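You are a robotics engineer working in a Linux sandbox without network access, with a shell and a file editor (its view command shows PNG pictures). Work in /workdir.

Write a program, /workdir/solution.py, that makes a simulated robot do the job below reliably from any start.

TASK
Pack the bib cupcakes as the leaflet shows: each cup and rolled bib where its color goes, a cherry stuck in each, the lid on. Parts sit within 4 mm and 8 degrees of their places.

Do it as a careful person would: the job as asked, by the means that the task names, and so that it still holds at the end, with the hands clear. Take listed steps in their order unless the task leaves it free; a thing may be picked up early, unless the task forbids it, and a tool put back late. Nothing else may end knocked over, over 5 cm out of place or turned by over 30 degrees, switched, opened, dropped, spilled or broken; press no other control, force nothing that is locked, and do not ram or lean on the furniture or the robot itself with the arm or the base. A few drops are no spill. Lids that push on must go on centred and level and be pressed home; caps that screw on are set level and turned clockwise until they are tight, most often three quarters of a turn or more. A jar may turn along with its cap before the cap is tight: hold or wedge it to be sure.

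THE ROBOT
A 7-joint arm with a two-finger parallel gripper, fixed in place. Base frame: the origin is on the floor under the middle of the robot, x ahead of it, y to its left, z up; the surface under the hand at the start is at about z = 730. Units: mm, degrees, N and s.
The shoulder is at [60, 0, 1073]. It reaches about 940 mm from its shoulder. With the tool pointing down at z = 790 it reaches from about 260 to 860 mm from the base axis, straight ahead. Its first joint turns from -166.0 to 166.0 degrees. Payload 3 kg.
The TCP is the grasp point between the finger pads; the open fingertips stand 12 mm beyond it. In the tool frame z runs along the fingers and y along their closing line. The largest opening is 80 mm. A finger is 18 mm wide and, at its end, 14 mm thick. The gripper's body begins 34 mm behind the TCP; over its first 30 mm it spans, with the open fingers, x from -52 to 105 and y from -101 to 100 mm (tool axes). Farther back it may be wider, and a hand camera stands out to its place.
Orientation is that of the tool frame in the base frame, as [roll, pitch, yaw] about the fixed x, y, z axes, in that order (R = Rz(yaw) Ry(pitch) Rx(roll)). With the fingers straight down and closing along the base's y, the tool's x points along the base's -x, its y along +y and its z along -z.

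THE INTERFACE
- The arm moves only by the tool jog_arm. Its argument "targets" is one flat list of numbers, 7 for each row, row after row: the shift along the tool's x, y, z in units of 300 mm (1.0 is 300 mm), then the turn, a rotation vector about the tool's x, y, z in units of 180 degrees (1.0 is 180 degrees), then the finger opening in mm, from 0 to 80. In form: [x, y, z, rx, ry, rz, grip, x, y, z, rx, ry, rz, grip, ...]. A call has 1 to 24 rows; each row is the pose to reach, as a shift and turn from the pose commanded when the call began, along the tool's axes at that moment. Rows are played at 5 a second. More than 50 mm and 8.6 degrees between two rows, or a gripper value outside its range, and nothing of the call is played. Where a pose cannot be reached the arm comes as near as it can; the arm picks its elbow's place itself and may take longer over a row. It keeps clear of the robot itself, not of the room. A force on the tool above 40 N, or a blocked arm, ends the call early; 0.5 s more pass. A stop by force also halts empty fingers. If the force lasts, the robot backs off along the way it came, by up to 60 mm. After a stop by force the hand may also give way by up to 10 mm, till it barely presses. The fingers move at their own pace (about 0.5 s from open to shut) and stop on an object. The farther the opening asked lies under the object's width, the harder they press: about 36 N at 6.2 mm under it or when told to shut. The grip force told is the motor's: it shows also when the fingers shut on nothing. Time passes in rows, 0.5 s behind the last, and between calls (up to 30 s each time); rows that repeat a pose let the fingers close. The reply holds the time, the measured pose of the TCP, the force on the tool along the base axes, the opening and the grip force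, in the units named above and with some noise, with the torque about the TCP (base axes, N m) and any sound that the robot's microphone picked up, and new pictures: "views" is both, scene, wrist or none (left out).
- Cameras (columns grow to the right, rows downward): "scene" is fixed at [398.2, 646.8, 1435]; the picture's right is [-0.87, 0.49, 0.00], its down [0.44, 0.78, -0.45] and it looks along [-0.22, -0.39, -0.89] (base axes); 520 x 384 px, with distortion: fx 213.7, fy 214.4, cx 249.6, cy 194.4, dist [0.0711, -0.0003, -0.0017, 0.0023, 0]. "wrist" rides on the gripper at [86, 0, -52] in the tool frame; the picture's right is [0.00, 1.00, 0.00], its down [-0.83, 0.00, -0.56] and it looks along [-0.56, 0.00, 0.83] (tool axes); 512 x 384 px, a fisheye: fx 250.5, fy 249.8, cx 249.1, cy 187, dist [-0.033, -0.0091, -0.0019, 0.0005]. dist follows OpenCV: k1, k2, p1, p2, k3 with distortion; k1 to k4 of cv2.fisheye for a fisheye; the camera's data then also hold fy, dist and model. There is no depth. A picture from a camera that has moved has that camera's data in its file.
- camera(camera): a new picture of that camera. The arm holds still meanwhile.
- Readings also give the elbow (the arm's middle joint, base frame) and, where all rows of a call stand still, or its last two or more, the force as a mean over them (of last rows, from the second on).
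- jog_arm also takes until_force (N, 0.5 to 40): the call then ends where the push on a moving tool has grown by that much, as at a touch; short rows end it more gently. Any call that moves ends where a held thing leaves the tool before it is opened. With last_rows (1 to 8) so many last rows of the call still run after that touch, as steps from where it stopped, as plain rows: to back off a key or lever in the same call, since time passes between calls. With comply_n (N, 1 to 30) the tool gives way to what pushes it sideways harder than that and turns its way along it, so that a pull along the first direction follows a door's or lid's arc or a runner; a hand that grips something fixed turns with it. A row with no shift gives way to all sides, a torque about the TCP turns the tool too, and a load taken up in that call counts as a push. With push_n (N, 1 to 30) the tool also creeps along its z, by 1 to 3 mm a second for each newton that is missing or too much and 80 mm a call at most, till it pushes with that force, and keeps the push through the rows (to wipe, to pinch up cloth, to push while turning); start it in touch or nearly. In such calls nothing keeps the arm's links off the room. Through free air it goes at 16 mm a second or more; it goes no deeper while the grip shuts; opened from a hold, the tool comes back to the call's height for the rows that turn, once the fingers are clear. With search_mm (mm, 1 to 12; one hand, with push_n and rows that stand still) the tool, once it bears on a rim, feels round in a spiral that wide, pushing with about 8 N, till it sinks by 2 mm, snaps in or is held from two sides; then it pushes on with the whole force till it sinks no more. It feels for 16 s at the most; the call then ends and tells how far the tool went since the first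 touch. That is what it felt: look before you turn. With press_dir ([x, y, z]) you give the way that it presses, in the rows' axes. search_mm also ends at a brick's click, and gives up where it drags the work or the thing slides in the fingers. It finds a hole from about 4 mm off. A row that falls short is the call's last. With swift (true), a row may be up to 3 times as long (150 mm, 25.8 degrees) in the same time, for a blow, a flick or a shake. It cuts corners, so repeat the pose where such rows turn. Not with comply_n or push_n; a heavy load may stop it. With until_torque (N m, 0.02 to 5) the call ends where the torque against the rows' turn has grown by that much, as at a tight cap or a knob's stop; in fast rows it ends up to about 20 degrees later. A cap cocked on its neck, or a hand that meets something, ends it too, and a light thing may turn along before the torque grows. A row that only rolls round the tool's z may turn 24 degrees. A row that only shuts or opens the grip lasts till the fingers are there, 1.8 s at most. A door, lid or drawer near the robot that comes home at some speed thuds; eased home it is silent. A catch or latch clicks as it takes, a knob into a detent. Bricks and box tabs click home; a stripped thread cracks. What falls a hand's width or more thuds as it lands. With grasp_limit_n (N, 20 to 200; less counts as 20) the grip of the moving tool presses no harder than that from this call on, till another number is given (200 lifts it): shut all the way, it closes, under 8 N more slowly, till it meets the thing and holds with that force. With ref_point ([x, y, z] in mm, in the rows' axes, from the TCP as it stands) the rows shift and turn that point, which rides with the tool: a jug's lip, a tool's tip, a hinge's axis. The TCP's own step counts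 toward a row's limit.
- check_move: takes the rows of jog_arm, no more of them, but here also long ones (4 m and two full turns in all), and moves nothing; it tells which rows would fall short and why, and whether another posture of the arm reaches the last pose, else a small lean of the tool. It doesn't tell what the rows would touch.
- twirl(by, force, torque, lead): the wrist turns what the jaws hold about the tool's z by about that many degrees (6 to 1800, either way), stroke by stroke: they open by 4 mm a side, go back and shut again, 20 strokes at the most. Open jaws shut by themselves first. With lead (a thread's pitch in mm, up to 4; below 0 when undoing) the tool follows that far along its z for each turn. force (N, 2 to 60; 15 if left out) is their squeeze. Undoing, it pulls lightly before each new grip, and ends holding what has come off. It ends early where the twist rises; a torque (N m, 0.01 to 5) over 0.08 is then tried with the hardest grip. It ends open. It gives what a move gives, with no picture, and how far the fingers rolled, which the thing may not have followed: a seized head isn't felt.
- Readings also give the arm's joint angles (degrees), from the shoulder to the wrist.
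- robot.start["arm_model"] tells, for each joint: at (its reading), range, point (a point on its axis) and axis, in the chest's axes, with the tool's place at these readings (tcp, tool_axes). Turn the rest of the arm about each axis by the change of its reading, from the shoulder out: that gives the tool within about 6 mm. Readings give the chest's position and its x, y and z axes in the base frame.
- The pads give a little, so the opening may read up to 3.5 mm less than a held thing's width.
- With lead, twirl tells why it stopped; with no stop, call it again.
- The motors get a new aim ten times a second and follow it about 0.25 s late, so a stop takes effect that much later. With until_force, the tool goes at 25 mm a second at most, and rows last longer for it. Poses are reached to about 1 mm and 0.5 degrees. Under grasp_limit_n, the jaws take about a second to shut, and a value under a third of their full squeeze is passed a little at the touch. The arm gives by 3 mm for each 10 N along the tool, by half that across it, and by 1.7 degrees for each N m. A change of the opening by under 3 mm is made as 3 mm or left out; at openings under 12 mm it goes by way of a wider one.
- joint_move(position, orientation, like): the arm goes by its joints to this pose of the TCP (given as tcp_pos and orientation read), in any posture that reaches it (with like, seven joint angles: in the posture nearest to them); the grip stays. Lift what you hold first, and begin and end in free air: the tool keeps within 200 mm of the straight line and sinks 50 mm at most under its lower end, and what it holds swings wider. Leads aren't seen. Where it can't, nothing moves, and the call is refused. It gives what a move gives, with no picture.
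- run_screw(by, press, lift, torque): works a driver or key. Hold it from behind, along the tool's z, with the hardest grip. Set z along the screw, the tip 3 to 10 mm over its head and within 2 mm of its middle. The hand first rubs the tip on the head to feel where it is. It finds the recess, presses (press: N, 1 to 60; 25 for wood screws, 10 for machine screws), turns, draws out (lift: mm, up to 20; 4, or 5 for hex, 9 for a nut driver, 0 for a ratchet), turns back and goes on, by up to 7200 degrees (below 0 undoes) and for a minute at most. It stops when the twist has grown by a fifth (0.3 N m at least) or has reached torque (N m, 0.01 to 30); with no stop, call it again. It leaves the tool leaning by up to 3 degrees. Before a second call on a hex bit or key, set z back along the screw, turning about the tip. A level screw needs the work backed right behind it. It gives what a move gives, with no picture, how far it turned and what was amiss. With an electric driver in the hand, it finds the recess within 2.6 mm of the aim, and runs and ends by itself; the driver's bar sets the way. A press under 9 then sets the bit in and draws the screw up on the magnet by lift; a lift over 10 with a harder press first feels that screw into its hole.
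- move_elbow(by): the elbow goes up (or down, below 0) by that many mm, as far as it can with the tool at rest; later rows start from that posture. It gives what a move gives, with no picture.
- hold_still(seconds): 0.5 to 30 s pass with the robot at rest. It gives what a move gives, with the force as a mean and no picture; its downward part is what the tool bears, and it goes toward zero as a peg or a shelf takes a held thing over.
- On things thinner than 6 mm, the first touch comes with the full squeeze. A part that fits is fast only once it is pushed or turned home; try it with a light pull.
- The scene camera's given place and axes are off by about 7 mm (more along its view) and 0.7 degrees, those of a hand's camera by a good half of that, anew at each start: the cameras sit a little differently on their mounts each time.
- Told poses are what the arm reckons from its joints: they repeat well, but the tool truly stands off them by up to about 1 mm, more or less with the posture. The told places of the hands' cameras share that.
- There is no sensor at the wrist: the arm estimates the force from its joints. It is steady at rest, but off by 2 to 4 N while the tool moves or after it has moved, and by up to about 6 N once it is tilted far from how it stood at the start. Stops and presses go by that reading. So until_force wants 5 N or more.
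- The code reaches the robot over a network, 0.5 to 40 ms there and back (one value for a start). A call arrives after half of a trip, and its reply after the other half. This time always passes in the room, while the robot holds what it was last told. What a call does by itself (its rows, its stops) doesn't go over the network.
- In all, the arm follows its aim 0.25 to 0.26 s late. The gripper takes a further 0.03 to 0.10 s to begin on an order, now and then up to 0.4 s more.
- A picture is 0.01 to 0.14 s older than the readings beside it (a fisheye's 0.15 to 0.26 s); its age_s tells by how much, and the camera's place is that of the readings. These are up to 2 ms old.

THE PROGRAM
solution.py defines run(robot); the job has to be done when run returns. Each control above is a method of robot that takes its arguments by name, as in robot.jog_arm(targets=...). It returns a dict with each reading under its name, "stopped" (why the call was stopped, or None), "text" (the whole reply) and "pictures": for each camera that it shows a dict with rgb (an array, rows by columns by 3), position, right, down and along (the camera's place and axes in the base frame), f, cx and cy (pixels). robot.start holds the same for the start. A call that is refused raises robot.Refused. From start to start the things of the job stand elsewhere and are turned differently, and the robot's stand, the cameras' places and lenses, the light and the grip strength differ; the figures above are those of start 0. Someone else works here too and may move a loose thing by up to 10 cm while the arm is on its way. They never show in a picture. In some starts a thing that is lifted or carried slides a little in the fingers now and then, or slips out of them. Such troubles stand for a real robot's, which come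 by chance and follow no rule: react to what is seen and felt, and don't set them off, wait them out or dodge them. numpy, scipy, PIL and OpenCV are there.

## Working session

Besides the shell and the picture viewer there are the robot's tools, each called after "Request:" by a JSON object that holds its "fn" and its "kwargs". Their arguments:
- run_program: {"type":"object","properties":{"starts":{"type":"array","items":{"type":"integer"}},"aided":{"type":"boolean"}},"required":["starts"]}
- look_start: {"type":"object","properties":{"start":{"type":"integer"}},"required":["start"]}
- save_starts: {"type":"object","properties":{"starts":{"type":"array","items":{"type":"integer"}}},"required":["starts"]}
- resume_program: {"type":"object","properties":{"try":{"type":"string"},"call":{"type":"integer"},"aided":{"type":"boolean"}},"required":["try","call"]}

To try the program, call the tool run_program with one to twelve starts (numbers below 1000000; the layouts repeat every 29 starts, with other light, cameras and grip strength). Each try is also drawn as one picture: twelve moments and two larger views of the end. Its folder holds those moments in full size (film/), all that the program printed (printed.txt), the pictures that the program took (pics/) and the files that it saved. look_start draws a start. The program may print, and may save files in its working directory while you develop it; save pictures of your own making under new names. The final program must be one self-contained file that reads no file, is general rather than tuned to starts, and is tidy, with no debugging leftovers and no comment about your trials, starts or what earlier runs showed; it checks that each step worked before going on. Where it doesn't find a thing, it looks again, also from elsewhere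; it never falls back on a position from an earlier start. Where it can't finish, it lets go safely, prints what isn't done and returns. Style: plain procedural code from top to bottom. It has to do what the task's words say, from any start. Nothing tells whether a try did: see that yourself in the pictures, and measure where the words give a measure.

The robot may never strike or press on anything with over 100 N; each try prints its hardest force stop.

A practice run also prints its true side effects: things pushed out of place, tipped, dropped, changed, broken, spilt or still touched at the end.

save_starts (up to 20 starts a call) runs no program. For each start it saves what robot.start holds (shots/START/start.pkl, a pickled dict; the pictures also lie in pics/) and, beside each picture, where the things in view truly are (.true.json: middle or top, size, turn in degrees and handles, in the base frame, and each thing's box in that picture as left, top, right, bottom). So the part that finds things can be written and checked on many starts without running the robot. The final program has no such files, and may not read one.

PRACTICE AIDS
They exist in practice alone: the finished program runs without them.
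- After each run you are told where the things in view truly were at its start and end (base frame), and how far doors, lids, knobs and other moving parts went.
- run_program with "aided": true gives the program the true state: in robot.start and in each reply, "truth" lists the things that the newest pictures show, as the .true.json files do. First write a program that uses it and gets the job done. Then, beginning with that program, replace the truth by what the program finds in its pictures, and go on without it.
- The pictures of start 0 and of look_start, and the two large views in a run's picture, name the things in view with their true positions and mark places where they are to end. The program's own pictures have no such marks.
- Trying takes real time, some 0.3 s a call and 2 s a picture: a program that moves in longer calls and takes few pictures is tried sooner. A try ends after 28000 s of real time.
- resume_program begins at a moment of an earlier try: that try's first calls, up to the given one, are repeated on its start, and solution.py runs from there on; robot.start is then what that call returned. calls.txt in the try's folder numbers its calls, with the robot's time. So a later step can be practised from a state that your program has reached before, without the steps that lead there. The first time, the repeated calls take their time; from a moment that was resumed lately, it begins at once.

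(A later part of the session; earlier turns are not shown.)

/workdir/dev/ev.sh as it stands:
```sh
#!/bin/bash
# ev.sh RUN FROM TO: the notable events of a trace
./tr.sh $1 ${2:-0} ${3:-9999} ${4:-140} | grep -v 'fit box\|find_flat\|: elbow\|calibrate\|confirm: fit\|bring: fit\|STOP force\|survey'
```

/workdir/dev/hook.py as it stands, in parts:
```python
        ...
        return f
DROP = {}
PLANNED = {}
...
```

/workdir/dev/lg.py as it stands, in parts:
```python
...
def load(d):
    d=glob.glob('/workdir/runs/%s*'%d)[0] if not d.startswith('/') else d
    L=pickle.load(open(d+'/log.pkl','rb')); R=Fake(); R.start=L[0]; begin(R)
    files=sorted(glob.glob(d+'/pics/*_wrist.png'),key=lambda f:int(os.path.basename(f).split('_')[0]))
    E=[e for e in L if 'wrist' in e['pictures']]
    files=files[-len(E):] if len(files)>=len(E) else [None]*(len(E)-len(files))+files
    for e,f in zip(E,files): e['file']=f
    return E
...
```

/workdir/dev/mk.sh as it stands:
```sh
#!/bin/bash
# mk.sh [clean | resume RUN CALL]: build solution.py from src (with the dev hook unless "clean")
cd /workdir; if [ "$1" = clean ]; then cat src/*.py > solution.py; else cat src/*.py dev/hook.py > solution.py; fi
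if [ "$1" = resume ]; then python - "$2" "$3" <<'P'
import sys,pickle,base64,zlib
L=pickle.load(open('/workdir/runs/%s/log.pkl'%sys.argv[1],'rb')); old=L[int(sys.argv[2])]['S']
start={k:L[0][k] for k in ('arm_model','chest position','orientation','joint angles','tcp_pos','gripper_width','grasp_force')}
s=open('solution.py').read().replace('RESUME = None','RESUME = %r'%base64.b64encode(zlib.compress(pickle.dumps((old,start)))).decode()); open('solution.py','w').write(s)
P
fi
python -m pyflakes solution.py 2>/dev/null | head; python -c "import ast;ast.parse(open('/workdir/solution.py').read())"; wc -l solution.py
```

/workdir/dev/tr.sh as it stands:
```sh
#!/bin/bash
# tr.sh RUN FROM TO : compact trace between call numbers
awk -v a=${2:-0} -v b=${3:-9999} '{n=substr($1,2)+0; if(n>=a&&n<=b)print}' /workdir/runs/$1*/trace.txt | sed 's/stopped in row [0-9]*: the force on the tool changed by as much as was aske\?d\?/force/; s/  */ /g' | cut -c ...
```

```bash
cd /workdir/dev; cat > q42.py <<'E'
import pickle,glob,os,numpy as np
# movements of box / tray / lid / insert / leaflet in the program's own beliefs or in truth
for d in sorted(glob.glob('/workdir/runs/0*')):
    if not os.path.exists(d+'/log.pkl'): continue
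    try: L=pickle.load(open(d+'/log.pkl','rb'))
    except Exception: continue
    out=[]; last={}
    for e in L:
        for t in e.get('truth',[]) or []:
            if t['name'] in('cupcake box','bib tray','clear lid','card insert','bib cupcake leaflet'):
                c=np.array(t['centre']); k=t['name']
                if k in last and np.linalg.norm(c-last[k])>25 and not (e.get('S',{}).get('load') or {}).get('kind','-') in k: out.append('%s c%d %s %.0f'%(k,e['n'],e['tag'][-18:],np.linalg.norm(c-last[k])))
                last[k]=c
        s=e.get('S',{})
        if s.get('calibrated') and 'truth' not in L[0]:
            for k in('box','tray'):
                c=s[k]['p']
                if k in last and np.linalg.norm(c-last[k])>40: out.append('%s c%d %s %.0f'%(k,e['n'],e['tag'][-18:],np.linalg.norm(c-last[k])))
                last[k]=c
    if out: print(d[-14:],out[:4])
E
python q42.py | cut -c1-200
```

```text
Traceback (most recent call last):
  File "/workdir/dev/q42.py", line 9, in <module>
    for t in e.get('truth',[]) or []:
             ^^^^^
AttributeError: 'tuple' object has no attribute 'get'
```

```bash
cd /workdir/dev; sed -i 's/    out=\[\]; last={}/    out=[]; last={}\n    if not isinstance(L[0],dict): continue/' q42.py; python q42.py | cut -c1-220
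```

```text
ns/024_start72 ['card insert c32 ck_round/read_tray 584', 'card insert c34 ck_round/read_tray 58', 'card insert c36 pack_round/take 125']
s/029_start174 ['bib tray c222 take 41', 'bib tray c225 bring/measure_load 50']
s/034_start226 ['box c346 bring/find_box 154', 'box c348 bring/find_box 174', 'box c350 recover 225']
s/035_start230 ['bib tray c8 slide_tray 109', 'bib tray c117 slide_tray 110']
```

```bash
cd /workdir/dev; ./mk.sh; sed -i "s/^DROP = {}/DROP = {'bib': 1, 'cherry': 0.5}/" ../solution.py; grep -n '^DROP' ../solution.py
```

```text
1999 solution.py
1927:DROP = {'bib': 1, 'cherry': 0.5}
```

Request:
{"fn": "run_program", "kwargs": {"starts": [1002,1004,1007,1008,1009,1010], "aided": true}}

```text
start 1002: the program ran to its end; ended at 1177 s after 536 calls; force stops 0; side effects: none; picture: runs/040_start1002/film.png
truly, at the start (base frame, mm): cupcake box middle [374.0, 527.0, 748.0], turned 163.0 degrees; card insert middle [107.0, 708.0, 759.0], turned -52.0 degrees; clear lid middle [259.0, 828.0, 783.0], turned -52.0 degrees; baking cup middle [503.0, 262.0, 754.0], turned -44.0 degrees; rolled bib middle [693.0, 326.0, 763.0], turned 129.0 degrees; felt cherry pick middle [687.0, 460.0, 757.0], turned -44.0 degrees; baking cup middle [623.0, 148.0, 754.0], turned -44.0 degrees; rolled bib middle [568.0, 330.0, 763.0], turned 26.0 degrees; felt cherry pick middle [755.0, 297.0, 741.0], turned 76.0 degrees; baking cup middle [628.0, 273.0, 754.0], turned -44.0 degrees; rolled bib middle [563.0, 205.0, 763.0], turned 96.0 degrees; felt cherry pick middle [780.0, 331.0, 741.0], turned -88.0 degrees; baking cup middle [663.0, 404.0, 754.0], turned 125.0 degrees; rolled bib middle [688.0, 216.0, 763.0], turned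 166.0 degrees; bib tray middle [656.0, 303.0, 739.0], turned -44.0 degrees
truly, at the end (base frame, mm): cupcake box middle [374.0, 527.0, 748.0], turned 163.0 degrees; card insert middle [375.0, 528.0, 758.0], turned -17.0 degrees; clear lid middle [374.0, 528.0, 800.0], turned -107.0 degrees; baking cup middle [348.0, 579.0, 753.0], turned 59.0 degrees; rolled bib middle [402.0, 477.0, 765.0], turned 144.0 degrees; felt cherry pick middle [423.0, 553.0, 791.0], turned -23.0 degrees; baking cup middle [425.0, 554.0, 753.0], turned -108.0 degrees; rolled bib middle [325.0, 500.0, 765.0], turned 25.0 degrees; felt cherry pick middle [402.0, 478.0, 791.0], turned -168.0 degrees; baking cup middle [325.0, 501.0, 753.0], turned -16.0 degrees; rolled bib middle [424.0, 553.0, 765.0], turned 99.0 degrees; felt cherry pick middle [324.0, 501.0, 791.0], turned -150.0 degrees; baking cup middle [401.0, 477.0, 753.0], turned 137.0 degrees; rolled bib middle [347.0, 579.0, 765.0], turned 168.0 degrees; felt cherry pick middle [346.0, 579.0, 791.0], turned 30.0 degrees; lid tray middle [185.0, 769.0, 736.0], turned -52.0 degrees
Trouble: the arm stopped: test drop.
Trouble: the arm stopped: test drop.
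Trouble: the arm stopped: test drop.
Trouble: the arm stopped: test drop.
Trouble: the arm stopped: test drop.
Trouble: the arm stopped: test drop.
Trouble: the arm stopped: test drop.
Trouble: the arm stopped: test drop.
The box is packed.

start 1004: the program ran to its end; ended at 1051 s after 505 calls; force stops 0; side effects: none; picture: runs/040_start1004/film.png
truly, at the start (base frame, mm): cupcake box middle [404.0, 549.0, 748.0], turned 71.0 degrees; card insert middle [78.0, 724.0, 757.0], turned -126.0 degrees; clear lid middle [292.0, 793.0, 783.0], turned -46.0 degrees; baking cup middle [472.0, 306.0, 754.0], turned -45.0 degrees; rolled bib middle [698.0, 384.0, 763.0], turned 3.0 degrees; felt cherry pick middle [661.0, 500.0, 757.0], turned -45.0 degrees; baking cup middle [589.0, 189.0, 754.0], turned -45.0 degrees; rolled bib middle [538.0, 373.0, 763.0], turned 25.0 degrees; felt cherry pick middle [702.0, 458.0, 757.0], turned -45.0 degrees; baking cup middle [597.0, 314.0, 754.0], turned -45.0 degrees; rolled bib middle [530.0, 247.0, 763.0], turned 95.0 degrees; felt cherry pick middle [743.0, 418.0, 757.0], turned -45.0 degrees; baking cup middle [605.0, 439.0, 754.0], turned -45.0 degrees; rolled bib middle [687.0, 255.0, 763.0], turned 47.0 degrees; felt cherry pick middle [731.0, 296.0, 741.0], turned 159.0 degrees
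truly, at the end (base frame, mm): cupcake box middle [404.0, 549.0, 748.0], turned 71.0 degrees; card insert middle [404.0, 549.0, 758.0], turned -109.0 degrees; clear lid middle [403.0, 550.0, 800.0], turned -19.0 degrees; baking cup middle [457.0, 574.0, 753.0], turned -31.0 degrees; rolled bib middle [353.0, 523.0, 765.0], turned -3.0 degrees; felt cherry pick middle [353.0, 524.0, 791.0], turned -134.0 degrees; baking cup middle [430.0, 498.0, 753.0], turned 54.0 degrees; rolled bib middle [379.0, 599.0, 765.0], turned 21.0 degrees; felt cherry pick middle [457.0, 573.0, 791.0], turned -45.0 degrees; baking cup middle [380.0, 600.0, 753.0], turned -65.0 degrees; rolled bib middle [430.0, 498.0, 765.0], turned -69.0 degrees; felt cherry pick middle [429.0, 499.0, 791.0], turned -44.0 degrees; baking cup middle [354.0, 524.0, 753.0], turned -35.0 degrees; rolled bib middle [456.0, 574.0, 765.0], turned 39.0 degrees; felt cherry pick middle [380.0, 600.0, 791.0], turned -79.0 degrees; lid tray middle [224.0, 727.0, 736.0], turned -46.0 degrees
Trouble: the brown cup is not where it was.
Trouble: the arm stopped: test drop.
Trouble: the arm stopped: stopped in row 4: the held thing left the tool; the commanded pose is now the measured one.
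Trouble: the arm stopped: test drop.
Trouble: the arm stopped: test drop.
Trouble: the arm stopped: test drop.
Trouble: the arm stopped: test drop.
Trouble: the cherry is not in its place.
Trouble: the arm stopped: test drop.
Trouble: the arm stopped: test drop.
The box is packed.

start 1007: the program ran to its end; ended at 1548 s after 713 calls; force stops 0; side effects: none; picture: runs/040_start1007/film.png
truly, at the start (base frame, mm): cupcake box middle [368.0, 540.0, 748.0], turned 114.0 degrees; card insert middle [19.0, 727.0, 757.0], turned 48.0 degrees; clear lid middle [209.0, 805.0, 783.0], turned -38.0 degrees; baking cup middle [401.0, 306.0, 754.0], turned -45.0 degrees; rolled bib middle [593.0, 380.0, 763.0], turned -45.0 degrees; felt cherry pick middle [561.0, 492.0, 741.0], turned -106.0 degrees; baking cup middle [518.0, 189.0, 754.0], turned -45.0 degrees; rolled bib middle [467.0, 373.0, 763.0], turned 25.0 degrees; felt cherry pick middle [654.0, 289.0, 741.0], turned 107.0 degrees; baking cup middle [526.0, 314.0, 754.0], turned -45.0 degrees; rolled bib middle [460.0, 247.0, 763.0], turned 95.0 degrees; felt cherry pick middle [655.0, 439.0, 741.0], turned -49.0 degrees; baking cup middle [534.0, 439.0, 754.0], turned -45.0 degrees; rolled bib middle [578.0, 234.0, 763.0], turned -16.0 degrees; felt cherry pick middle [652.0, 363.0, 741.0], turned -138.0 degrees; bib tray middle [555.0, 343.0, 739.0], turned -45.0 degrees
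truly, at the end (base frame, mm): cupcake box middle [367.0, 540.0, 748.0], turned 114.0 degrees; card insert middle [367.0, 539.0, 758.0], turned 114.0 degrees; clear lid middle [209.0, 805.0, 783.0], turned -38.0 degrees; baking cup middle [348.0, 487.0, 753.0], turned -52.0 degrees; rolled bib middle [347.0, 488.0, 765.0], turned 85.0 degrees; felt cherry pick middle [347.0, 489.0, 791.0], turned -156.0 degrees; baking cup middle [315.0, 559.0, 753.0], turned -36.0 degrees; rolled bib middle [314.0, 560.0, 765.0], turned 28.0 degrees; felt cherry pick middle [380.0, 498.0, 760.0], turned -170.0 degrees; baking cup middle [421.0, 519.0, 753.0], turned -51.0 degrees; rolled bib middle [420.0, 519.0, 765.0], turned 91.0 degrees; felt cherry pick middle [387.0, 595.0, 791.0], turned -140.0 degrees; baking cup middle [388.0, 594.0, 753.0], turned 12.0 degrees; rolled bib middle [388.0, 594.0, 765.0], turned 177.0 degrees; felt cherry pick middle [421.0, 519.0, 791.0], turned 17.0 degrees; lid tray middle [151.0, 731.0, 736.0], turned -38.0 degrees
Trouble: the arm stopped: test drop.
Trouble: the arm stopped: test drop.
Trouble: the arm stopped: test drop.
Trouble: the arm stopped: test drop.
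Trouble: no way to take the yellow bib.
Trouble: no way to take the yellow bib.
Trouble: the arm stopped: test drop.
Trouble: the arm stopped: test drop.
Trouble: no way to take the cherry.
Trouble: no way to take the cherry.
Trouble: no way to take the cherry.
Trouble: no way to take the cherry.
Trouble: no way to take the cherry.
Trouble: no way to take the cherry.
Trouble: no way to take the cherry.
Trouble: no way to take the cherry.
Trouble: no way to take the cherry.
Trouble: no way to take the cherry.
Trouble: no way to take the cherry.
Not done: the cherry at (40.5, 40.5) in the box.
Not done: the lid at (0, 0) in the box.

start 1008: the program ran to its end; ended at 962 s after 461 calls; force stops 0; side effects: none; picture: runs/040_start1008/film.png
truly, at the start (base frame, mm): cupcake box middle [357.0, 578.0, 748.0], turned 115.0 degrees; card insert middle [100.0, 693.0, 759.0], turned -45.0 degrees; clear lid middle [238.0, 829.0, 783.0], turned -45.0 degrees; baking cup middle [436.0, 342.0, 754.0], turned -45.0 degrees; rolled bib middle [628.0, 416.0, 763.0], turned -45.0 degrees; felt cherry pick middle [625.0, 535.0, 757.0], turned -45.0 degrees; baking cup middle [560.0, 205.0, 754.0], turned 107.0 degrees; rolled bib middle [503.0, 408.0, 763.0], turned 25.0 degrees; felt cherry pick middle [666.0, 494.0, 757.0], turned -45.0 degrees; baking cup middle [561.0, 349.0, 754.0], turned -45.0 degrees; rolled bib middle [495.0, 283.0, 763.0], turned 95.0 degrees; felt cherry pick middle [707.0, 453.0, 757.0], turned -45.0 degrees; baking cup middle [574.0, 499.0, 754.0], turned 59.0 degrees; rolled bib middle [654.0, 337.0, 763.0], turned 114.0 degrees; felt cherry pick middle [686.0, 389.0, 741.0], turned 38.0 degrees; lid tray middle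 [171.0, 763.0, 736.0], turned -45.0 degrees
truly, at the end (base frame, mm): cupcake box middle [357.0, 578.0, 748.0], turned 115.0 degrees; card insert middle [357.0, 578.0, 758.0], turned -65.0 degrees; clear lid middle [356.0, 578.0, 800.0], turned -65.0 degrees; baking cup middle [377.0, 633.0, 753.0], turned 9.0 degrees; rolled bib middle [337.0, 524.0, 765.0], turned -50.0 degrees; felt cherry pick middle [377.0, 632.0, 791.0], turned -49.0 degrees; baking cup middle [412.0, 559.0, 753.0], turned 40.0 degrees; rolled bib middle [303.0, 597.0, 765.0], turned 29.0 degrees; felt cherry pick middle [337.0, 525.0, 791.0], turned 170.0 degrees; baking cup middle [303.0, 598.0, 753.0], turned -50.0 degrees; rolled bib middle [412.0, 560.0, 765.0], turned 96.0 degrees; felt cherry pick middle [411.0, 559.0, 791.0], turned -49.0 degrees; baking cup middle [338.0, 525.0, 753.0], turned 70.0 degrees; rolled bib middle [377.0, 633.0, 765.0], turned 119.0 degrees; felt cherry pick middle [302.0, 597.0, 791.0], turned -141.0 degrees; bib tray middle [590.0, 378.0, 739.0], turned -45.0 degrees
Trouble: the arm stopped: test drop.
Trouble: the arm stopped: test drop.
Trouble: the arm stopped: test drop.
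Trouble: the arm stopped: test drop.
Trouble: the arm stopped: test drop.
Trouble: the arm stopped: test drop.
The box is packed.

start 1009: the program ran to its end; ended at 929 s after 473 calls; force stops 0; side effects: none; picture: runs/040_start1009/film.png
truly, at the start (base frame, mm): cupcake box middle [488.0, 506.0, 748.0], turned -150.0 degrees; card insert middle [233.0, 582.0, 757.0], turned 49.0 degrees; clear lid middle [323.0, 750.0, 783.0], turned -45.0 degrees; baking cup middle [542.0, 235.0, 754.0], turned -45.0 degrees; rolled bib middle [734.0, 310.0, 763.0], turned -45.0 degrees; felt cherry pick middle [731.0, 429.0, 757.0], turned -45.0 degrees; baking cup middle [660.0, 118.0, 754.0], turned -45.0 degrees; rolled bib middle [609.0, 302.0, 763.0], turned 25.0 degrees; felt cherry pick middle [806.0, 275.0, 741.0], turned 175.0 degrees; baking cup middle [668.0, 243.0, 754.0], turned -45.0 degrees; rolled bib middle [619.0, 182.0, 763.0], turned -20.0 degrees; felt cherry pick middle [813.0, 347.0, 757.0], turned -45.0 degrees; baking cup middle [675.0, 368.0, 754.0], turned -45.0 degrees; rolled bib middle [723.0, 170.0, 763.0], turned -24.0 degrees; felt cherry pick middle [771.0, 227.0, 741.0], turned -158.0 degrees; bib tray middle [697.0, 272.0, 739.0], turned -45.0 degrees
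truly, at the end (base frame, mm): cupcake box middle [489.0, 506.0, 748.0], turned -151.0 degrees; card insert middle [489.0, 506.0, 758.0], turned 29.0 degrees; clear lid middle [323.0, 750.0, 783.0], turned -45.0 degrees; baking cup middle [433.0, 520.0, 753.0], turned -90.0 degrees; rolled bib middle [545.0, 490.0, 765.0], turned -45.0 degrees; felt cherry pick middle [507.0, 563.0, 791.0], turned -33.0 degrees; baking cup middle [506.0, 561.0, 753.0], turned -46.0 degrees; rolled bib middle [474.0, 451.0, 765.0], turned 160.0 degrees; felt cherry pick middle [806.0, 275.0, 741.0], turned 175.0 degrees; baking cup middle [474.0, 451.0, 753.0], turned -74.0 degrees; rolled bib middle [507.0, 562.0, 765.0], turned -23.0 degrees; felt cherry pick middle [448.0, 492.0, 760.0], turned -39.0 degrees; baking cup middle [545.0, 490.0, 753.0], turned -47.0 degrees; rolled bib middle [433.0, 520.0, 765.0], turned -27.0 degrees; felt cherry pick middle [771.0, 227.0, 741.0], turned -158.0 degrees; lid tray middle [257.0, 684.0, 736.0], turned -45.0 degrees
Trouble: the arm stopped: stopped in row 4: the held thing left the tool; the commanded pose is now the measured one.
Trouble: the arm stopped: test drop.
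Trouble: the blue bib is not where it was.
Trouble: the arm stopped: test drop.
Trouble: the arm stopped: test drop.
Trouble: the arm stopped: test drop.
Trouble: the arm stopped: test drop.
Trouble: no way to take the cherry.
Trouble: no way to take the cherry.
Trouble: no way to take the cherry.
Trouble: no way to take the cherry.
Trouble: no way to take the cherry.
Trouble: no way to take the cherry.
Trouble: no way to take the cherry.
Trouble: no way to take the cherry.
Trouble: no way to take the cherry.
Trouble: no way to take the cherry.
Trouble: no way to take the cherry.
Not done: the cherry at (40.5, -40.5) in the box.
Not done: the cherry at (-40.5, 40.5) in the box.
Not done: the cherry at (40.5, 40.5) in the box.
Not done: the lid at (0, 0) in the box.

start 1010: the program ran to its end; ended at 1923 s after 829 calls; force stops 0; side effects: none; picture: runs/040_start1010/film.png
truly, at the start (base frame, mm): cupcake box middle [370.0, 614.0, 748.0], turned -173.0 degrees; card insert middle [74.0, 725.0, 759.0], turned -49.0 degrees; clear lid middle [220.0, 851.0, 783.0], turned -49.0 degrees; baking cup middle [389.0, 373.0, 754.0], turned 26.0 degrees; rolled bib middle [593.0, 451.0, 763.0], turned -45.0 degrees; felt cherry pick middle [590.0, 570.0, 757.0], turned -45.0 degrees; baking cup middle [518.0, 260.0, 754.0], turned -45.0 degrees; rolled bib middle [467.0, 443.0, 763.0], turned 25.0 degrees; felt cherry pick middle [647.0, 396.0, 741.0], turned 50.0 degrees; baking cup middle [526.0, 385.0, 754.0], turned -45.0 degrees; rolled bib middle [460.0, 318.0, 763.0], turned 95.0 degrees; felt cherry pick middle [672.0, 488.0, 757.0], turned -45.0 degrees; baking cup middle [534.0, 510.0, 754.0], turned -45.0 degrees; rolled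 bib middle [585.0, 326.0, 763.0], turned 165.0 degrees; felt cherry pick middle [713.0, 447.0, 757.0], turned -45.0 degrees
truly, at the end (base frame, mm): cupcake box middle [371.0, 616.0, 748.0], turned -173.0 degrees; card insert middle [371.0, 616.0, 758.0], turned 7.0 degrees; clear lid middle [370.0, 616.0, 800.0], turned -83.0 degrees; baking cup middle [325.0, 652.0, 753.0], turned 155.0 degrees; rolled bib middle [419.0, 580.0, 765.0], turned -37.0 degrees; felt cherry pick middle [406.0, 660.0, 791.0], turned -37.0 degrees; baking cup middle [335.0, 571.0, 753.0], turned -9.0 degrees; rolled bib middle [335.0, 573.0, 765.0], turned 124.0 degrees; felt cherry pick middle [419.0, 580.0, 791.0], turned -157.0 degrees; baking cup middle [407.0, 660.0, 753.0], turned -54.0 degrees; rolled bib middle [406.0, 661.0, 765.0], turned 99.0 degrees; felt cherry pick middle [335.0, 573.0, 791.0], turned -49.0 degrees; baking cup middle [417.0, 580.0, 753.0], turned -53.0 degrees; rolled bib middle [325.0, 653.0, 765.0], turned 173.0 degrees; felt cherry pick middle [325.0, 652.0, 791.0], turned -37.0 degrees; bib tray middle [555.0, 416.0, 739.0], turned -44.0 degrees
Trouble: the arm stopped: test drop.
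Trouble: the arm stopped: test drop.
Trouble: the arm stopped: test drop.
Trouble: the arm stopped: test drop.
Trouble: the yellow bib is not where it was.
Trouble: no way to take the yellow bib.
Trouble: no way to take the yellow bib.
Trouble: no way to take the yellow bib.
Trouble: no way to take the yellow bib.
Trouble: the yellow bib is not where it was.
Trouble: no way to take the yellow bib.
Trouble: no way to take the yellow bib.
Trouble: the arm stopped: test drop.
Trouble: no way to set the cherry upright.
Trouble: the hand met something on its way to the cherry.
Trouble: the arm stopped: test drop.
The box is packed.
```

```bash
cd /workdir/runs; grep -c 'cannot be freed\|no way to take the cherry\|cherry is not in its place\|no cherry was found' 0[23]*/printed.txt | grep -v ':0'; cd ../dev; cat q32.py | head -40; python q32.py 2>&1 | tail -30 | cut -c1-200
```

```text
022_start64/printed.txt:3
024_start60/printed.txt:1
024_start70/printed.txt:2
025_start118/printed.txt:1
025_start137/printed.txt:3
026_start121/printed.txt:1
026_start137/printed.txt:1
027_start137/printed.txt:11
029_start174/printed.txt:12
029_start177/printed.txt:11
032_start180/printed.txt:6
032_start203/printed.txt:9
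034_start223/printed.txt:11
034_start224/printed.txt:5
034_start228/printed.txt:2
034_start230/printed.txt:12
037_start244/printed.txt:13
039_start1003/printed.txt:20
039_start1004/printed.txt:2
import pickle,glob,os,numpy as np
n=0
for d in sorted(glob.glob('/workdir/runs/0[2-9]*')):
    try: L=pickle.load(open(d+'/log.pkl','rb'))
    except Exception: continue
    n+=1; tg=None; prev=None
    for i,e in enumerate(L):
        if 'gripper_width' not in e: continue
        if e['call']=='jog_arm' and e['kw'].get('grasp_limit_n'): tg=e['time_s']; zg=e['tcp_pos']
        S=e.get('S') or {}
        ld=S.get('load')
        if ld is not None and prev is not None and prev['gripper_width']>0.3 and (('left the tool' in str(e.get('stopped'))) or (e['gripper_width']<0.3)):
            print(os.path.basename(d),'c%d'%i,ld['kind'],e['tag'],'dt %.1f..%.1f'%(prev['time_s']-(tg or 0),e['time_s']-(tg or 0)),'moved',(np.array(e['tcp_pos'])-zg).round(),'w',prev['gripper_width'],e['gripper_width'])
        prev=e
print(n)
040_start1004 c163 bib recover dt 5.4..8.1 moved [-147.  206.   84.] w 62.6 0.0
040_start1004 c196 bib recover dt 3.2..5.9 moved [-0.  0. 86.] w 62.6 0.0
040_start1004 c231 bib recover dt 4.4..7.3 moved [-64.  91.  85.] w 62.3 0.0
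040_start1004 c269 bib recover dt 5.8..8.5 moved [ -8.  10. 196.] w 61.7 0.0
040_start1004 c450 cherry recover dt 3.2..5.3 moved [-1.  1. 85.] w 32.8 0.0
040_start1007 c123 bib recover dt 6.6..9.7 moved [-39. 271.  46.] w 61.4 0.0
040_start1007 c145 bib recover dt 6.1..9.0 moved [-164.  307.   86.] w 62.2 0.0
040_start1007 c203 bib recover dt 3.3..6.2 moved [-1.  1. 84.] w 61.9 0.0
040_start1007 c240 bib recover dt 5.8..8.7 moved [-154.  187.   46.] w 61.7 0.0
040_start1007 c301 cherry recover dt 3.3..5.4 moved [-0.  0. 85.] w 32.8 0.0
040_start1007 c479 cherry recover dt 8.6..11.0 moved [-252.  189.  133.] w 32.8 0.0
040_start1008 c122 bib recover dt 5.4..8.1 moved [-77. 248.  85.] w 62.0 0.0
040_start1008 c159 bib recover dt 4.5..7.2 moved [-42.  41.  85.] w 62.7 0.0
040_start1008 c192 bib recover dt 3.3..6.2 moved [-0.  0. 86.] w 61.4 0.0
040_start1008 c222 bib recover dt 4.0..6.9 moved [-41.  37.  85.] w 61.7 0.0
040_start1008 c281 cherry recover dt 8.4..10.3 moved [-198.   52.   86.] w 32.3 0.0
040_start1008 c374 cherry recover dt 3.2..5.3 moved [ 1. -0. 84.] w 32.7 0.0
040_start1009 c121 bib take dt 1.5..2.7 moved [-0.  1. 85.] w 44.9 27.4
040_start1009 c122 bib recover dt 2.7..3.8 moved [ 0.  1. 85.] w 27.4 0.0
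040_start1009 c134 bib recover dt 7.1..10.0 moved [-118.  378.   49.] w 60.7 0.0
040_start1009 c174 bib recover dt 5.3..8.2 moved [-127.  120.   85.] w 62.4 0.0
040_start1009 c207 bib recover dt 3.1..6.2 moved [ 1. -1. 85.] w 62.0 0.0
040_start1009 c293 cherry recover dt 9.7..11.8 moved [-380.  170.   72.] w 32.0 0.0
040_start1010 c125 bib recover dt 3.3..6.2 moved [-0. -1. 85.] w 61.7 0.0
040_start1010 c155 bib recover dt 4.6..7.6 moved [-93. 117.  85.] w 62.4 0.0
040_start1010 c185 bib recover dt 5.8..9.2 moved [-178.  127.   46.] w 61.4 0.0
040_start1010 c205 bib recover dt 5.3..8.2 moved [-132.  126.   66.] w 62.0 0.0
040_start1010 c453 cherry recover dt 5.7..8.0 moved [-1.  1. 84.] w 32.3 0.0
040_start1010 c746 cherry recover dt 6.8..9.0 moved [-103.  132.   92.] w 32.7 0.0
87
```

```bash
cd /workdir/dev; for r in 040_start1007 040_start1009; do echo == $r; ./ev.sh $r 1 2000 150 | grep 'cherry' | grep 'DROP\|examine\|stick\|TROUBLE' | sed -n 1,14p; done; echo; ./ev.sh 040_start1010 1 2000 150 | grep 'DROP\|examine\|TROUBLE\|took\|swept' | sed -n 14,75p
```

```text
== 040_start1007
c299 p86 take: DROP cherry -0.27
c331 p95 confirm: examine cherry [422.5 520.1 803.2] err [ 1.5 1.1 -0.5] lean 0.0/5 {'score': 0.94, 'share': 1.0, 'mark': 0.53}
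c349 p101 : examine cherry [625.4 407.4 743. ] err [-0.3 0.8 -0.2] dir -0 lean 80.0/78 {'score': 0.95, 'share': 0.91, 'mark': 0.9}
c371 p106 : examine cherry [540. 300.7 743.2] err [-0.6 1.6 0. ] dir -2 lean 80.0/78 {'score': 0.95, 'share': 0.94, 'mark': 0.95}
c395 p113 confirm: examine cherry [386.9 595.3 803.8] err [-0.1 0.3 0.1] lean 0.0/3 {'score': 0.95, 'share': 1.0, 'mark': 0.35}
c420 p120 : examine cherry [537.1 301.6 742.5] err [0.3 0.7 0.2] dir 2 lean 84.0/78 {'score': 0.94, 'share': 0.99, 'mark': 0.94}
c444 p127 confirm: examine cherry [346.1 489.5 803.8] err [-0.9 0.5 0.1] lean 0.0/2 {'score': 0.89, 'share': 1.0, 'mark': 0.26}
c464 p133 : examine cherry [649.4 316. 742.5] err [ 0.2 1.8 -0.7] dir 179 lean 80.0/78 {'score': 0.94, 'share': 0.94, 'mark': 0.95}
c477 p137 bring: DROP cherry 0.82
c488 p141 find_near: examine cherry [382.3 486.3 762.2] err [ 2.3 -11.7 -10.5] dir -100 lean 0.0/78 {'score': 0.89, 'mark': 0.6}
c488 p141 take: TROUBLE no way to take the cherry
c500 p146 find_near: examine cherry [382.3 486.4 762.4] err [ 2.3 -11.6 -10.3] dir -100 lean 0.0/78 {'score': 0.88, 'mark': 0.58}
c500 p146 take: TROUBLE no way to take the cherry
c517 p153 find_near: examine cherry [382.8 486.7 761.4] err [-0.5 0.7 -0.8] dir -175 lean 80.0/78 {'score': 0.94, 'mark': 0.63}
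== 040_start1009
c276 p77 confirm: examine cherry [505.9 563.3 804.5] err [-1.1 0.3 0.8] lean 0.0/1 {'score': 0.94, 'share': 0.95, 'mark': 0.5}
c291 p83 bring: DROP cherry 0.80
c302 p87 find_near: examine cherry [441.3 481.2 762.4] err [ -6.7 -10.8 -10.3] dir 129 lean 0.0/78 {'score': 0.94, 'mark': 0.52}
c302 p87 take: TROUBLE no way to take the cherry
c313 p92 find_near: examine cherry [441.4 480.9 763.2] err [-0.5 -0.2 1. ] dir 10 lean 80.0/78 {'score': 0.95, 'mark': 0.62}
c318 p94 take: TROUBLE no way to take the cherry
c334 p101 find_near: examine cherry [441.4 481. 763.2] err [ -6.6 -11. -9.5] dir 129 lean 0.0/78 {'score': 0.94, 'mark': 0.57}
c334 p101 take: TROUBLE no way to take the cherry
c351 p108 find_fallen/find_near: examine cherry [441.6 480.9 763.5] err [ -6.4 -11.1 -9.2] dir 129 lean 0.0/78 {'score': 0.95, 'mark': 0.56}
c351 p108 take: TROUBLE no way to take the cherry
c367 p114 find_fallen/find_near: examine cherry [441.7 480.8 763.4] err [ -6.3 -11.2 -9.3] dir 129 lean 0.0/78 {'score': 0.95, 'mark': 0.59}
c367 p114 take: TROUBLE no way to take the cherry
c386 p122 find_near: examine cherry [441.4 481.1 762.8] err [ -6.6 -10.9 -9.9] dir 129 lean 0.0/78 {'score': 0.94, 'mark': 0.5}
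c386 p122 take: TROUBLE no way to take the cherry

c183 p45 bring: DROP pink bib 0.76
c184 p45 bring: TROUBLE the arm stopped: test drop
c194 p49 find_near: examine pink bib [420. 579.5 738.3] err [0.8 0.9 1.3] lean 1.2/0 {'score': 0.87, 'share': 0.91}
c203 p51 : took yellow bib pose [469. 444. 864. 31. -0. 0.] w 45.9 j [ 55. 26. -8. 116. 6. 39. 12.]
c203 p51 bring: DROP yellow bib 0.62
c204 p51 bring: TROUBLE the arm stopped: test drop
c214 p55 find_near: examine yellow bib [411.7 548.2 788. ] err [ 3.4 3.8 -8.2] lean 113.5/50 {'score': 0.77, 'share': 0.58}
c218 p57 examine: TROUBLE the yellow bib is not where it was
c228 p62 find_near: examine yellow bib [362.1 559. 766.8] err [ 2.7 2.4 -5.3] lean 62.5/50 {'score': 0.94, 'share': 0.65}
c232 p64 : examine yellow bib [362.1 558.9 766.8] err [ 2.8 2.8 -5.3] lean 62.5/50 {'score': 0.94, 'share': 0.55}
c232 p64 lay_out/take: TROUBLE no way to take the yellow bib
c246 p71 find_near: examine yellow bib [371.6 530.6 797.4] err [ 3.9 -0.2 -2.3] lean 121.8/50 {'score': 0.8, 'share': 0.65}
c250 p73 : examine yellow bib [371.1 531. 797.4] err [ 4. -0.3 -2.3] lean 121.8/50 {'score': 0.8, 'share': 0.62}
c250 p73 lay_out/take: TROUBLE no way to take the yellow bib
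c271 p82 find_fallen/find_near: examine yellow bib [363.1 538.5 770.4] err [ 4.2 2.7 -8.9] lean 78.2/50 {'score': 0.77, 'share': 0.65}
c275 p84 : examine yellow bib [362.8 540.2 770.4] err [ 4.4 3.3 -8.9] lean 78.2/50 {'score': 0.77, 'share': 0.6}
c277 p85 lay_out/take: TROUBLE no way to take the yellow bib
c297 p93 find_fallen/find_near: examine yellow bib [362.3 540.4 770.5] err [ 4. 3.1 -8.6] lean 77.8/50 {'score': 0.84, 'share': 0.65}
c301 p95 : examine yellow bib [362.1 541.6 770.5] err [ 4.2 3.5 -8.6] lean 77.8/50 {'score': 0.84, 'share': 0.59}
c301 p95 lay_out/take: TROUBLE no way to take the yellow bib
c317 p103 find_near: examine yellow bib [363.3 538. 772.4] err [ 4.1 2.8 -7.7] lean 80.0/50 {'score': 0.88, 'share': 0.66}
c321 p105 : examine yellow bib [363.5 537.7 772.4] err [ 4.4 2.4 -7.7] lean 80.0/50 {'score': 0.88, 'share': 0.61}
c323 p106 take/check_near: TROUBLE the yellow bib is not where it was
c332 p110 find_near: examine yellow bib [371.4 530.7 797.5] err [ 3.9 -0.3 -2.3] lean 121.9/50 {'score': 0.79, 'share': 0.64}
c336 p112 : examine yellow bib [370.8 531.4 797.5] err [ 4.5 -0.7 -2.3] lean 121.9/50 {'score': 0.79, 'share': 0.61}
c336 p112 lay_out/take: TROUBLE no way to take the yellow bib
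c355 p121 find_fallen/find_near: examine yellow bib [398.2 541.9 799. ] err [-0.4 -1. -8.4] lean 143.3/50 {'score': 0.77, 'share': 0.63}
c359 p123 : examine yellow bib [398.8 542.3 799. ] err [ 0. -1. -8.4] lean 143.3/50 {'score': 0.77, 'share': 0.58}
c359 p123 lay_out/take: TROUBLE no way to take the yellow bib
c374 p130 find_near: examine yellow bib [377.7 535.1 797.5] err [ 6.3 3.6 -6. ] lean 131.2/50 {'score': 0.76, 'share': 0.67}
c378 p132 : examine yellow bib [366.8 557.8 765.6] err [ 2.3 0.2 -0.2] lean 46.8/50 {'score': 0.76, 'share': 0.72}
c385 p133 lay_out: took yellow bib pose [399. 541. 890. 156. -1. -8.] w 44.6 j [ 58. 26. 0. 114. 1. 32. -99.]
c394 p135 : examine yellow bib [508.8 327.1 754.3] err [ 1. -0.1 0.6] lean 83.2/81 {'score': 0.76, 'share': 0.86}
c401 p136 : took yellow bib pose [548. 357. 849. 36. -41. -0.] w 46.2 j [ 49. 56. -19. 67. 13. 101. -8.]
c426 p143 : took cherry pose [591. 570. 856. 105. -0. -0.] w 16.2 j [ 41. 59. 11. 59. -11. 63. -54.]
c438 p147 confirm: examine cherry [407.3 657.7 803.8] err [ 1.3 -1.3 0.1] lean 0.0/5 {'score': 0.93, 'share': 0.88, 'mark': 0.48}
c451 p152 take: DROP cherry -0.23
c452 p152 take: TROUBLE the arm stopped: test drop
c468 p157 : took cherry pose [713. 447. 856. 105. 0. 0.] w 16.2 j [ 35. 63. -0. 51. 0. 66. -71.]
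c480 p161 confirm: examine cherry [325.9 651. 803.8] err [ 0.9 -1. 0.1] lean 0.0/4 {'score': 0.95, 'share': 0.75, 'mark': 0.41}
c498 p166 : took cherry pose [658. 388. 837. -39. -39. -0.] w 16.8 j [22. 59. 3. 63. 32. 80. 51.]
c511 p170 confirm: examine cherry [421. 577.6 803.8] err [ 2. -0.4 0.1] lean 0.0/4 {'score': 0.89, 'share': 1.0, 'mark': 0.47}
c527 p174 : swept to [708.8 486.7 743.8]
c531 p176 : examine cherry [714. 479.7 743.9] err [ 1.2 -0. -0.2] dir -30 lean 76.0/78 {'score': 0.92, 'share': 0.9, 'mark': 0.91}
c543 p178 : swept to [695.5 474.7 743.8]
c547 p180 : examine cherry [705.8 470.7 744. ] err [1.1 0.4 0.8] dir -30 lean 80.0/78 {'score': 0.93, 'share': 0.92, 'mark': 0.86}
c558 p182 : swept to [719.6 483.8 743.8]
c562 p184 : examine cherry [720.3 477.8 743.6] err [0.6 0.2 0.4] dir -32 lean 80.0/78 {'score': 0.92, 'share': 0.9, 'mark': 0.77}
c574 p186 : swept to [703.9 487.4 743.8]
c578 p188 : examine cherry [711.3 484.2 742.9] err [ 1.3 0.4 -0.3] dir -10 lean 80.0/78 {'score': 0.92, 'share': 0.93, 'mark': 0.77}
c591 p190 : swept to [697.9 497.7 743.8]
c595 p192 : examine cherry [709. 485.7 743.7] err [ 0.4 -0.2 -0.4] dir -10 lean 76.0/78 {'score': 0.93, 'share': 0.97, 'mark': 0.72}
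c608 p194 : swept to [697.1 498.7 743.8]
c625 p198 : swept to [720.9 476.5 743.8]
c630 p200 : examine cherry [713.6 479. 743.5] err [ -6.4 11. -10.2] dir -128 lean 0.0/78 {'score': 0.92, 'share': 0.94, 'mark': 0.58}
c638 p201 take: TROUBLE the hand met something on its way to the cherry
c655 p206 : swept to [724.7 489.7 743.8]
c660 p208 : examine cherry [730.9 485.5 743. ] err [0.8 0.5 0.7] dir -10 lean 84.0/78 {'score': 0.94, 'share': 0.94, 'mark': 0.92}
c671 p210 : swept to [713.7 489.9 743.8]
c676 p212 : examine cherry [715.6 476. 744.3] err [1.3 0.2 0.2] dir 34 lean 76.0/78 {'score': 0.92, 'share': 0.82, 'mark': 0.71}
c690 p214 : swept to [698.9 486.2 743.8]
c694 p216 : examine cherry [707.6 481.7 743. ] err [ 1.2 -0. -0.2] dir 33 lean 80.0/78 {'score': 0.93, 'share': 0.93, 'mark': 0.71}
```

```bash
cd /workdir/dev; python q32.py 2>&1 | grep -v 'recover' | cut -c1-130; cd ../runs; for r in 027_start137 029_start174 029_start177 032_start180 032_start203 034_start223 034_start224 037_start244; do echo "$r drops=$(grep -c 'test drop' $r/printed.txt) $(grep 'examine cherry' $r/trace.txt | grep -v confirm | tail -1 | cut -c1-110)"; done
```

```text
021_start64 c163 bib pack_round/bring dt 2.8..5.1 moved [-160.   61.   86.] w 45.0 22.3
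026_start121 c416 cherry take dt 1.6..3.1 moved [-0. -0. 85.] w 16.5 0.0
029_start177 c191 cherry bring dt 2.8..5.7 moved [-185.    4.   85.] w 16.2 0.0
032_start176 c180 bib take dt 1.5..2.8 moved [-1.  0. 86.] w 45.8 0.0
032_start176 c198 bib lay_out dt 2.8..4.8 moved [  12. -142.   43.] w 46.7 0.0
033_start215 c168 bib take dt 1.5..2.6 moved [-1.  0. 85.] w 45.6 27.2
033_start215 c343 cherry lay_out dt 5.8..9.4 moved [-195. -115.   15.] w 16.7 0.0
033_start217 c138 bib take dt 1.5..2.6 moved [-1.  0. 85.] w 46.7 29.1
034_start223 c191 cherry take dt 4.2..5.5 moved [-0. -0. 86.] w 16.4 4.7
034_start225 c30 insert take dt 1.5..2.7 moved [ 0. -0. 84.] w 1.9 0.0
034_start225 c195 bib take dt 1.5..2.6 moved [-0. -0. 85.] w 45.1 40.0
034_start225 c228 cherry take dt 2.0..4.2 moved [-0. -0. 26.] w 16.0 12.2
034_start231 c161 bib bring dt 2.8..4.5 moved [-75. 103.  86.] w 46.5 0.0
036_start242 c326 cherry lay_out/take dt 1.6..2.9 moved [ 1.  1. 86.] w 16.2 0.0
036_start243 c299 cherry take dt 1.6..2.7 moved [ 0.  0. 84.] w 16.7 0.0
036_start243 c317 cherry take dt 1.5..2.8 moved [-1. -0. 84.] w 16.7 0.0
037_start244 c199 cherry bring dt 5.3..8.1 moved [-169.   39.   84.] w 16.4 0.0
037_start250 c310 cherry take dt 1.5..3.0 moved [ 0. -0. 84.] w 16.8 0.0
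037_start253 c143 bib bring dt 2.8..5.7 moved [-114.  214.   85.] w 46.0 0.0
037_start254 c289 cherry bring dt 2.9..7.4 moved [-230.   -4.   91.] w 16.7 0.0
037_start255 c191 bib take dt 1.5..2.9 moved [ 1.  0. 85.] w 46.4 0.0
040_start1004 c146 bib bring dt 2.8..4.2 moved [-26.  63.  86.] w 45.7 16.0
040_start1009 c121 bib take dt 1.5..2.7 moved [-0.  1. 85.] w 44.9 27.4
87
027_start137 drops=0 c213 p85 find_fallen: examine cherry [312.  493.9 765.9] err [ -4.  -13.1  -6.8] dir 88 lean 0.0/78 {'score': 
029_start174 drops=0 c301 p85 : examine cherry [540.4 309.7 742.6] err [ 0.5  1.1 -0.6] dir 33 lean 80.0/78 {'score': 0.95, 'share'
029_start177 drops=0 c379 p128 find_fallen: examine cherry [670.5 591.3 789.8] err [80.5 92.3 20.1] lean 0.0/3 {'score': 0.57, 'mar
032_start180 drops=0 
032_start203 drops=0 c817 p284 find_fallen: examine cherry [379.8 555.9 759.9] err [  2.8  12.9 -19.8] dir 153 lean 0.0/108 {'score
034_start223 drops=0 
034_start224 drops=0 c794 p247 find_fallen/find_near: examine cherry [442.9 542.9 769.5] at [442.9 542.9 769.5] lean 0 {'score': 0.
037_start244 drops=0 c327 p95 : examine cherry [554.3 269.6 743. ] at [554.3 269.6 743. ] lean 80 {'score': 0.94, 'share': 0.92, 'm
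```

```bash
cd /workdir/dev; ./mk.sh; sed -i "s/^DROP = {}/DROP = {'cup': 0.5, 'insert': 1, 'lid': 1}/" ../solution.py; grep -n '^DROP' ../solution.py
```

```text
1999 solution.py
1927:DROP = {'cup': 0.5, 'insert': 1, 'lid': 1}
```

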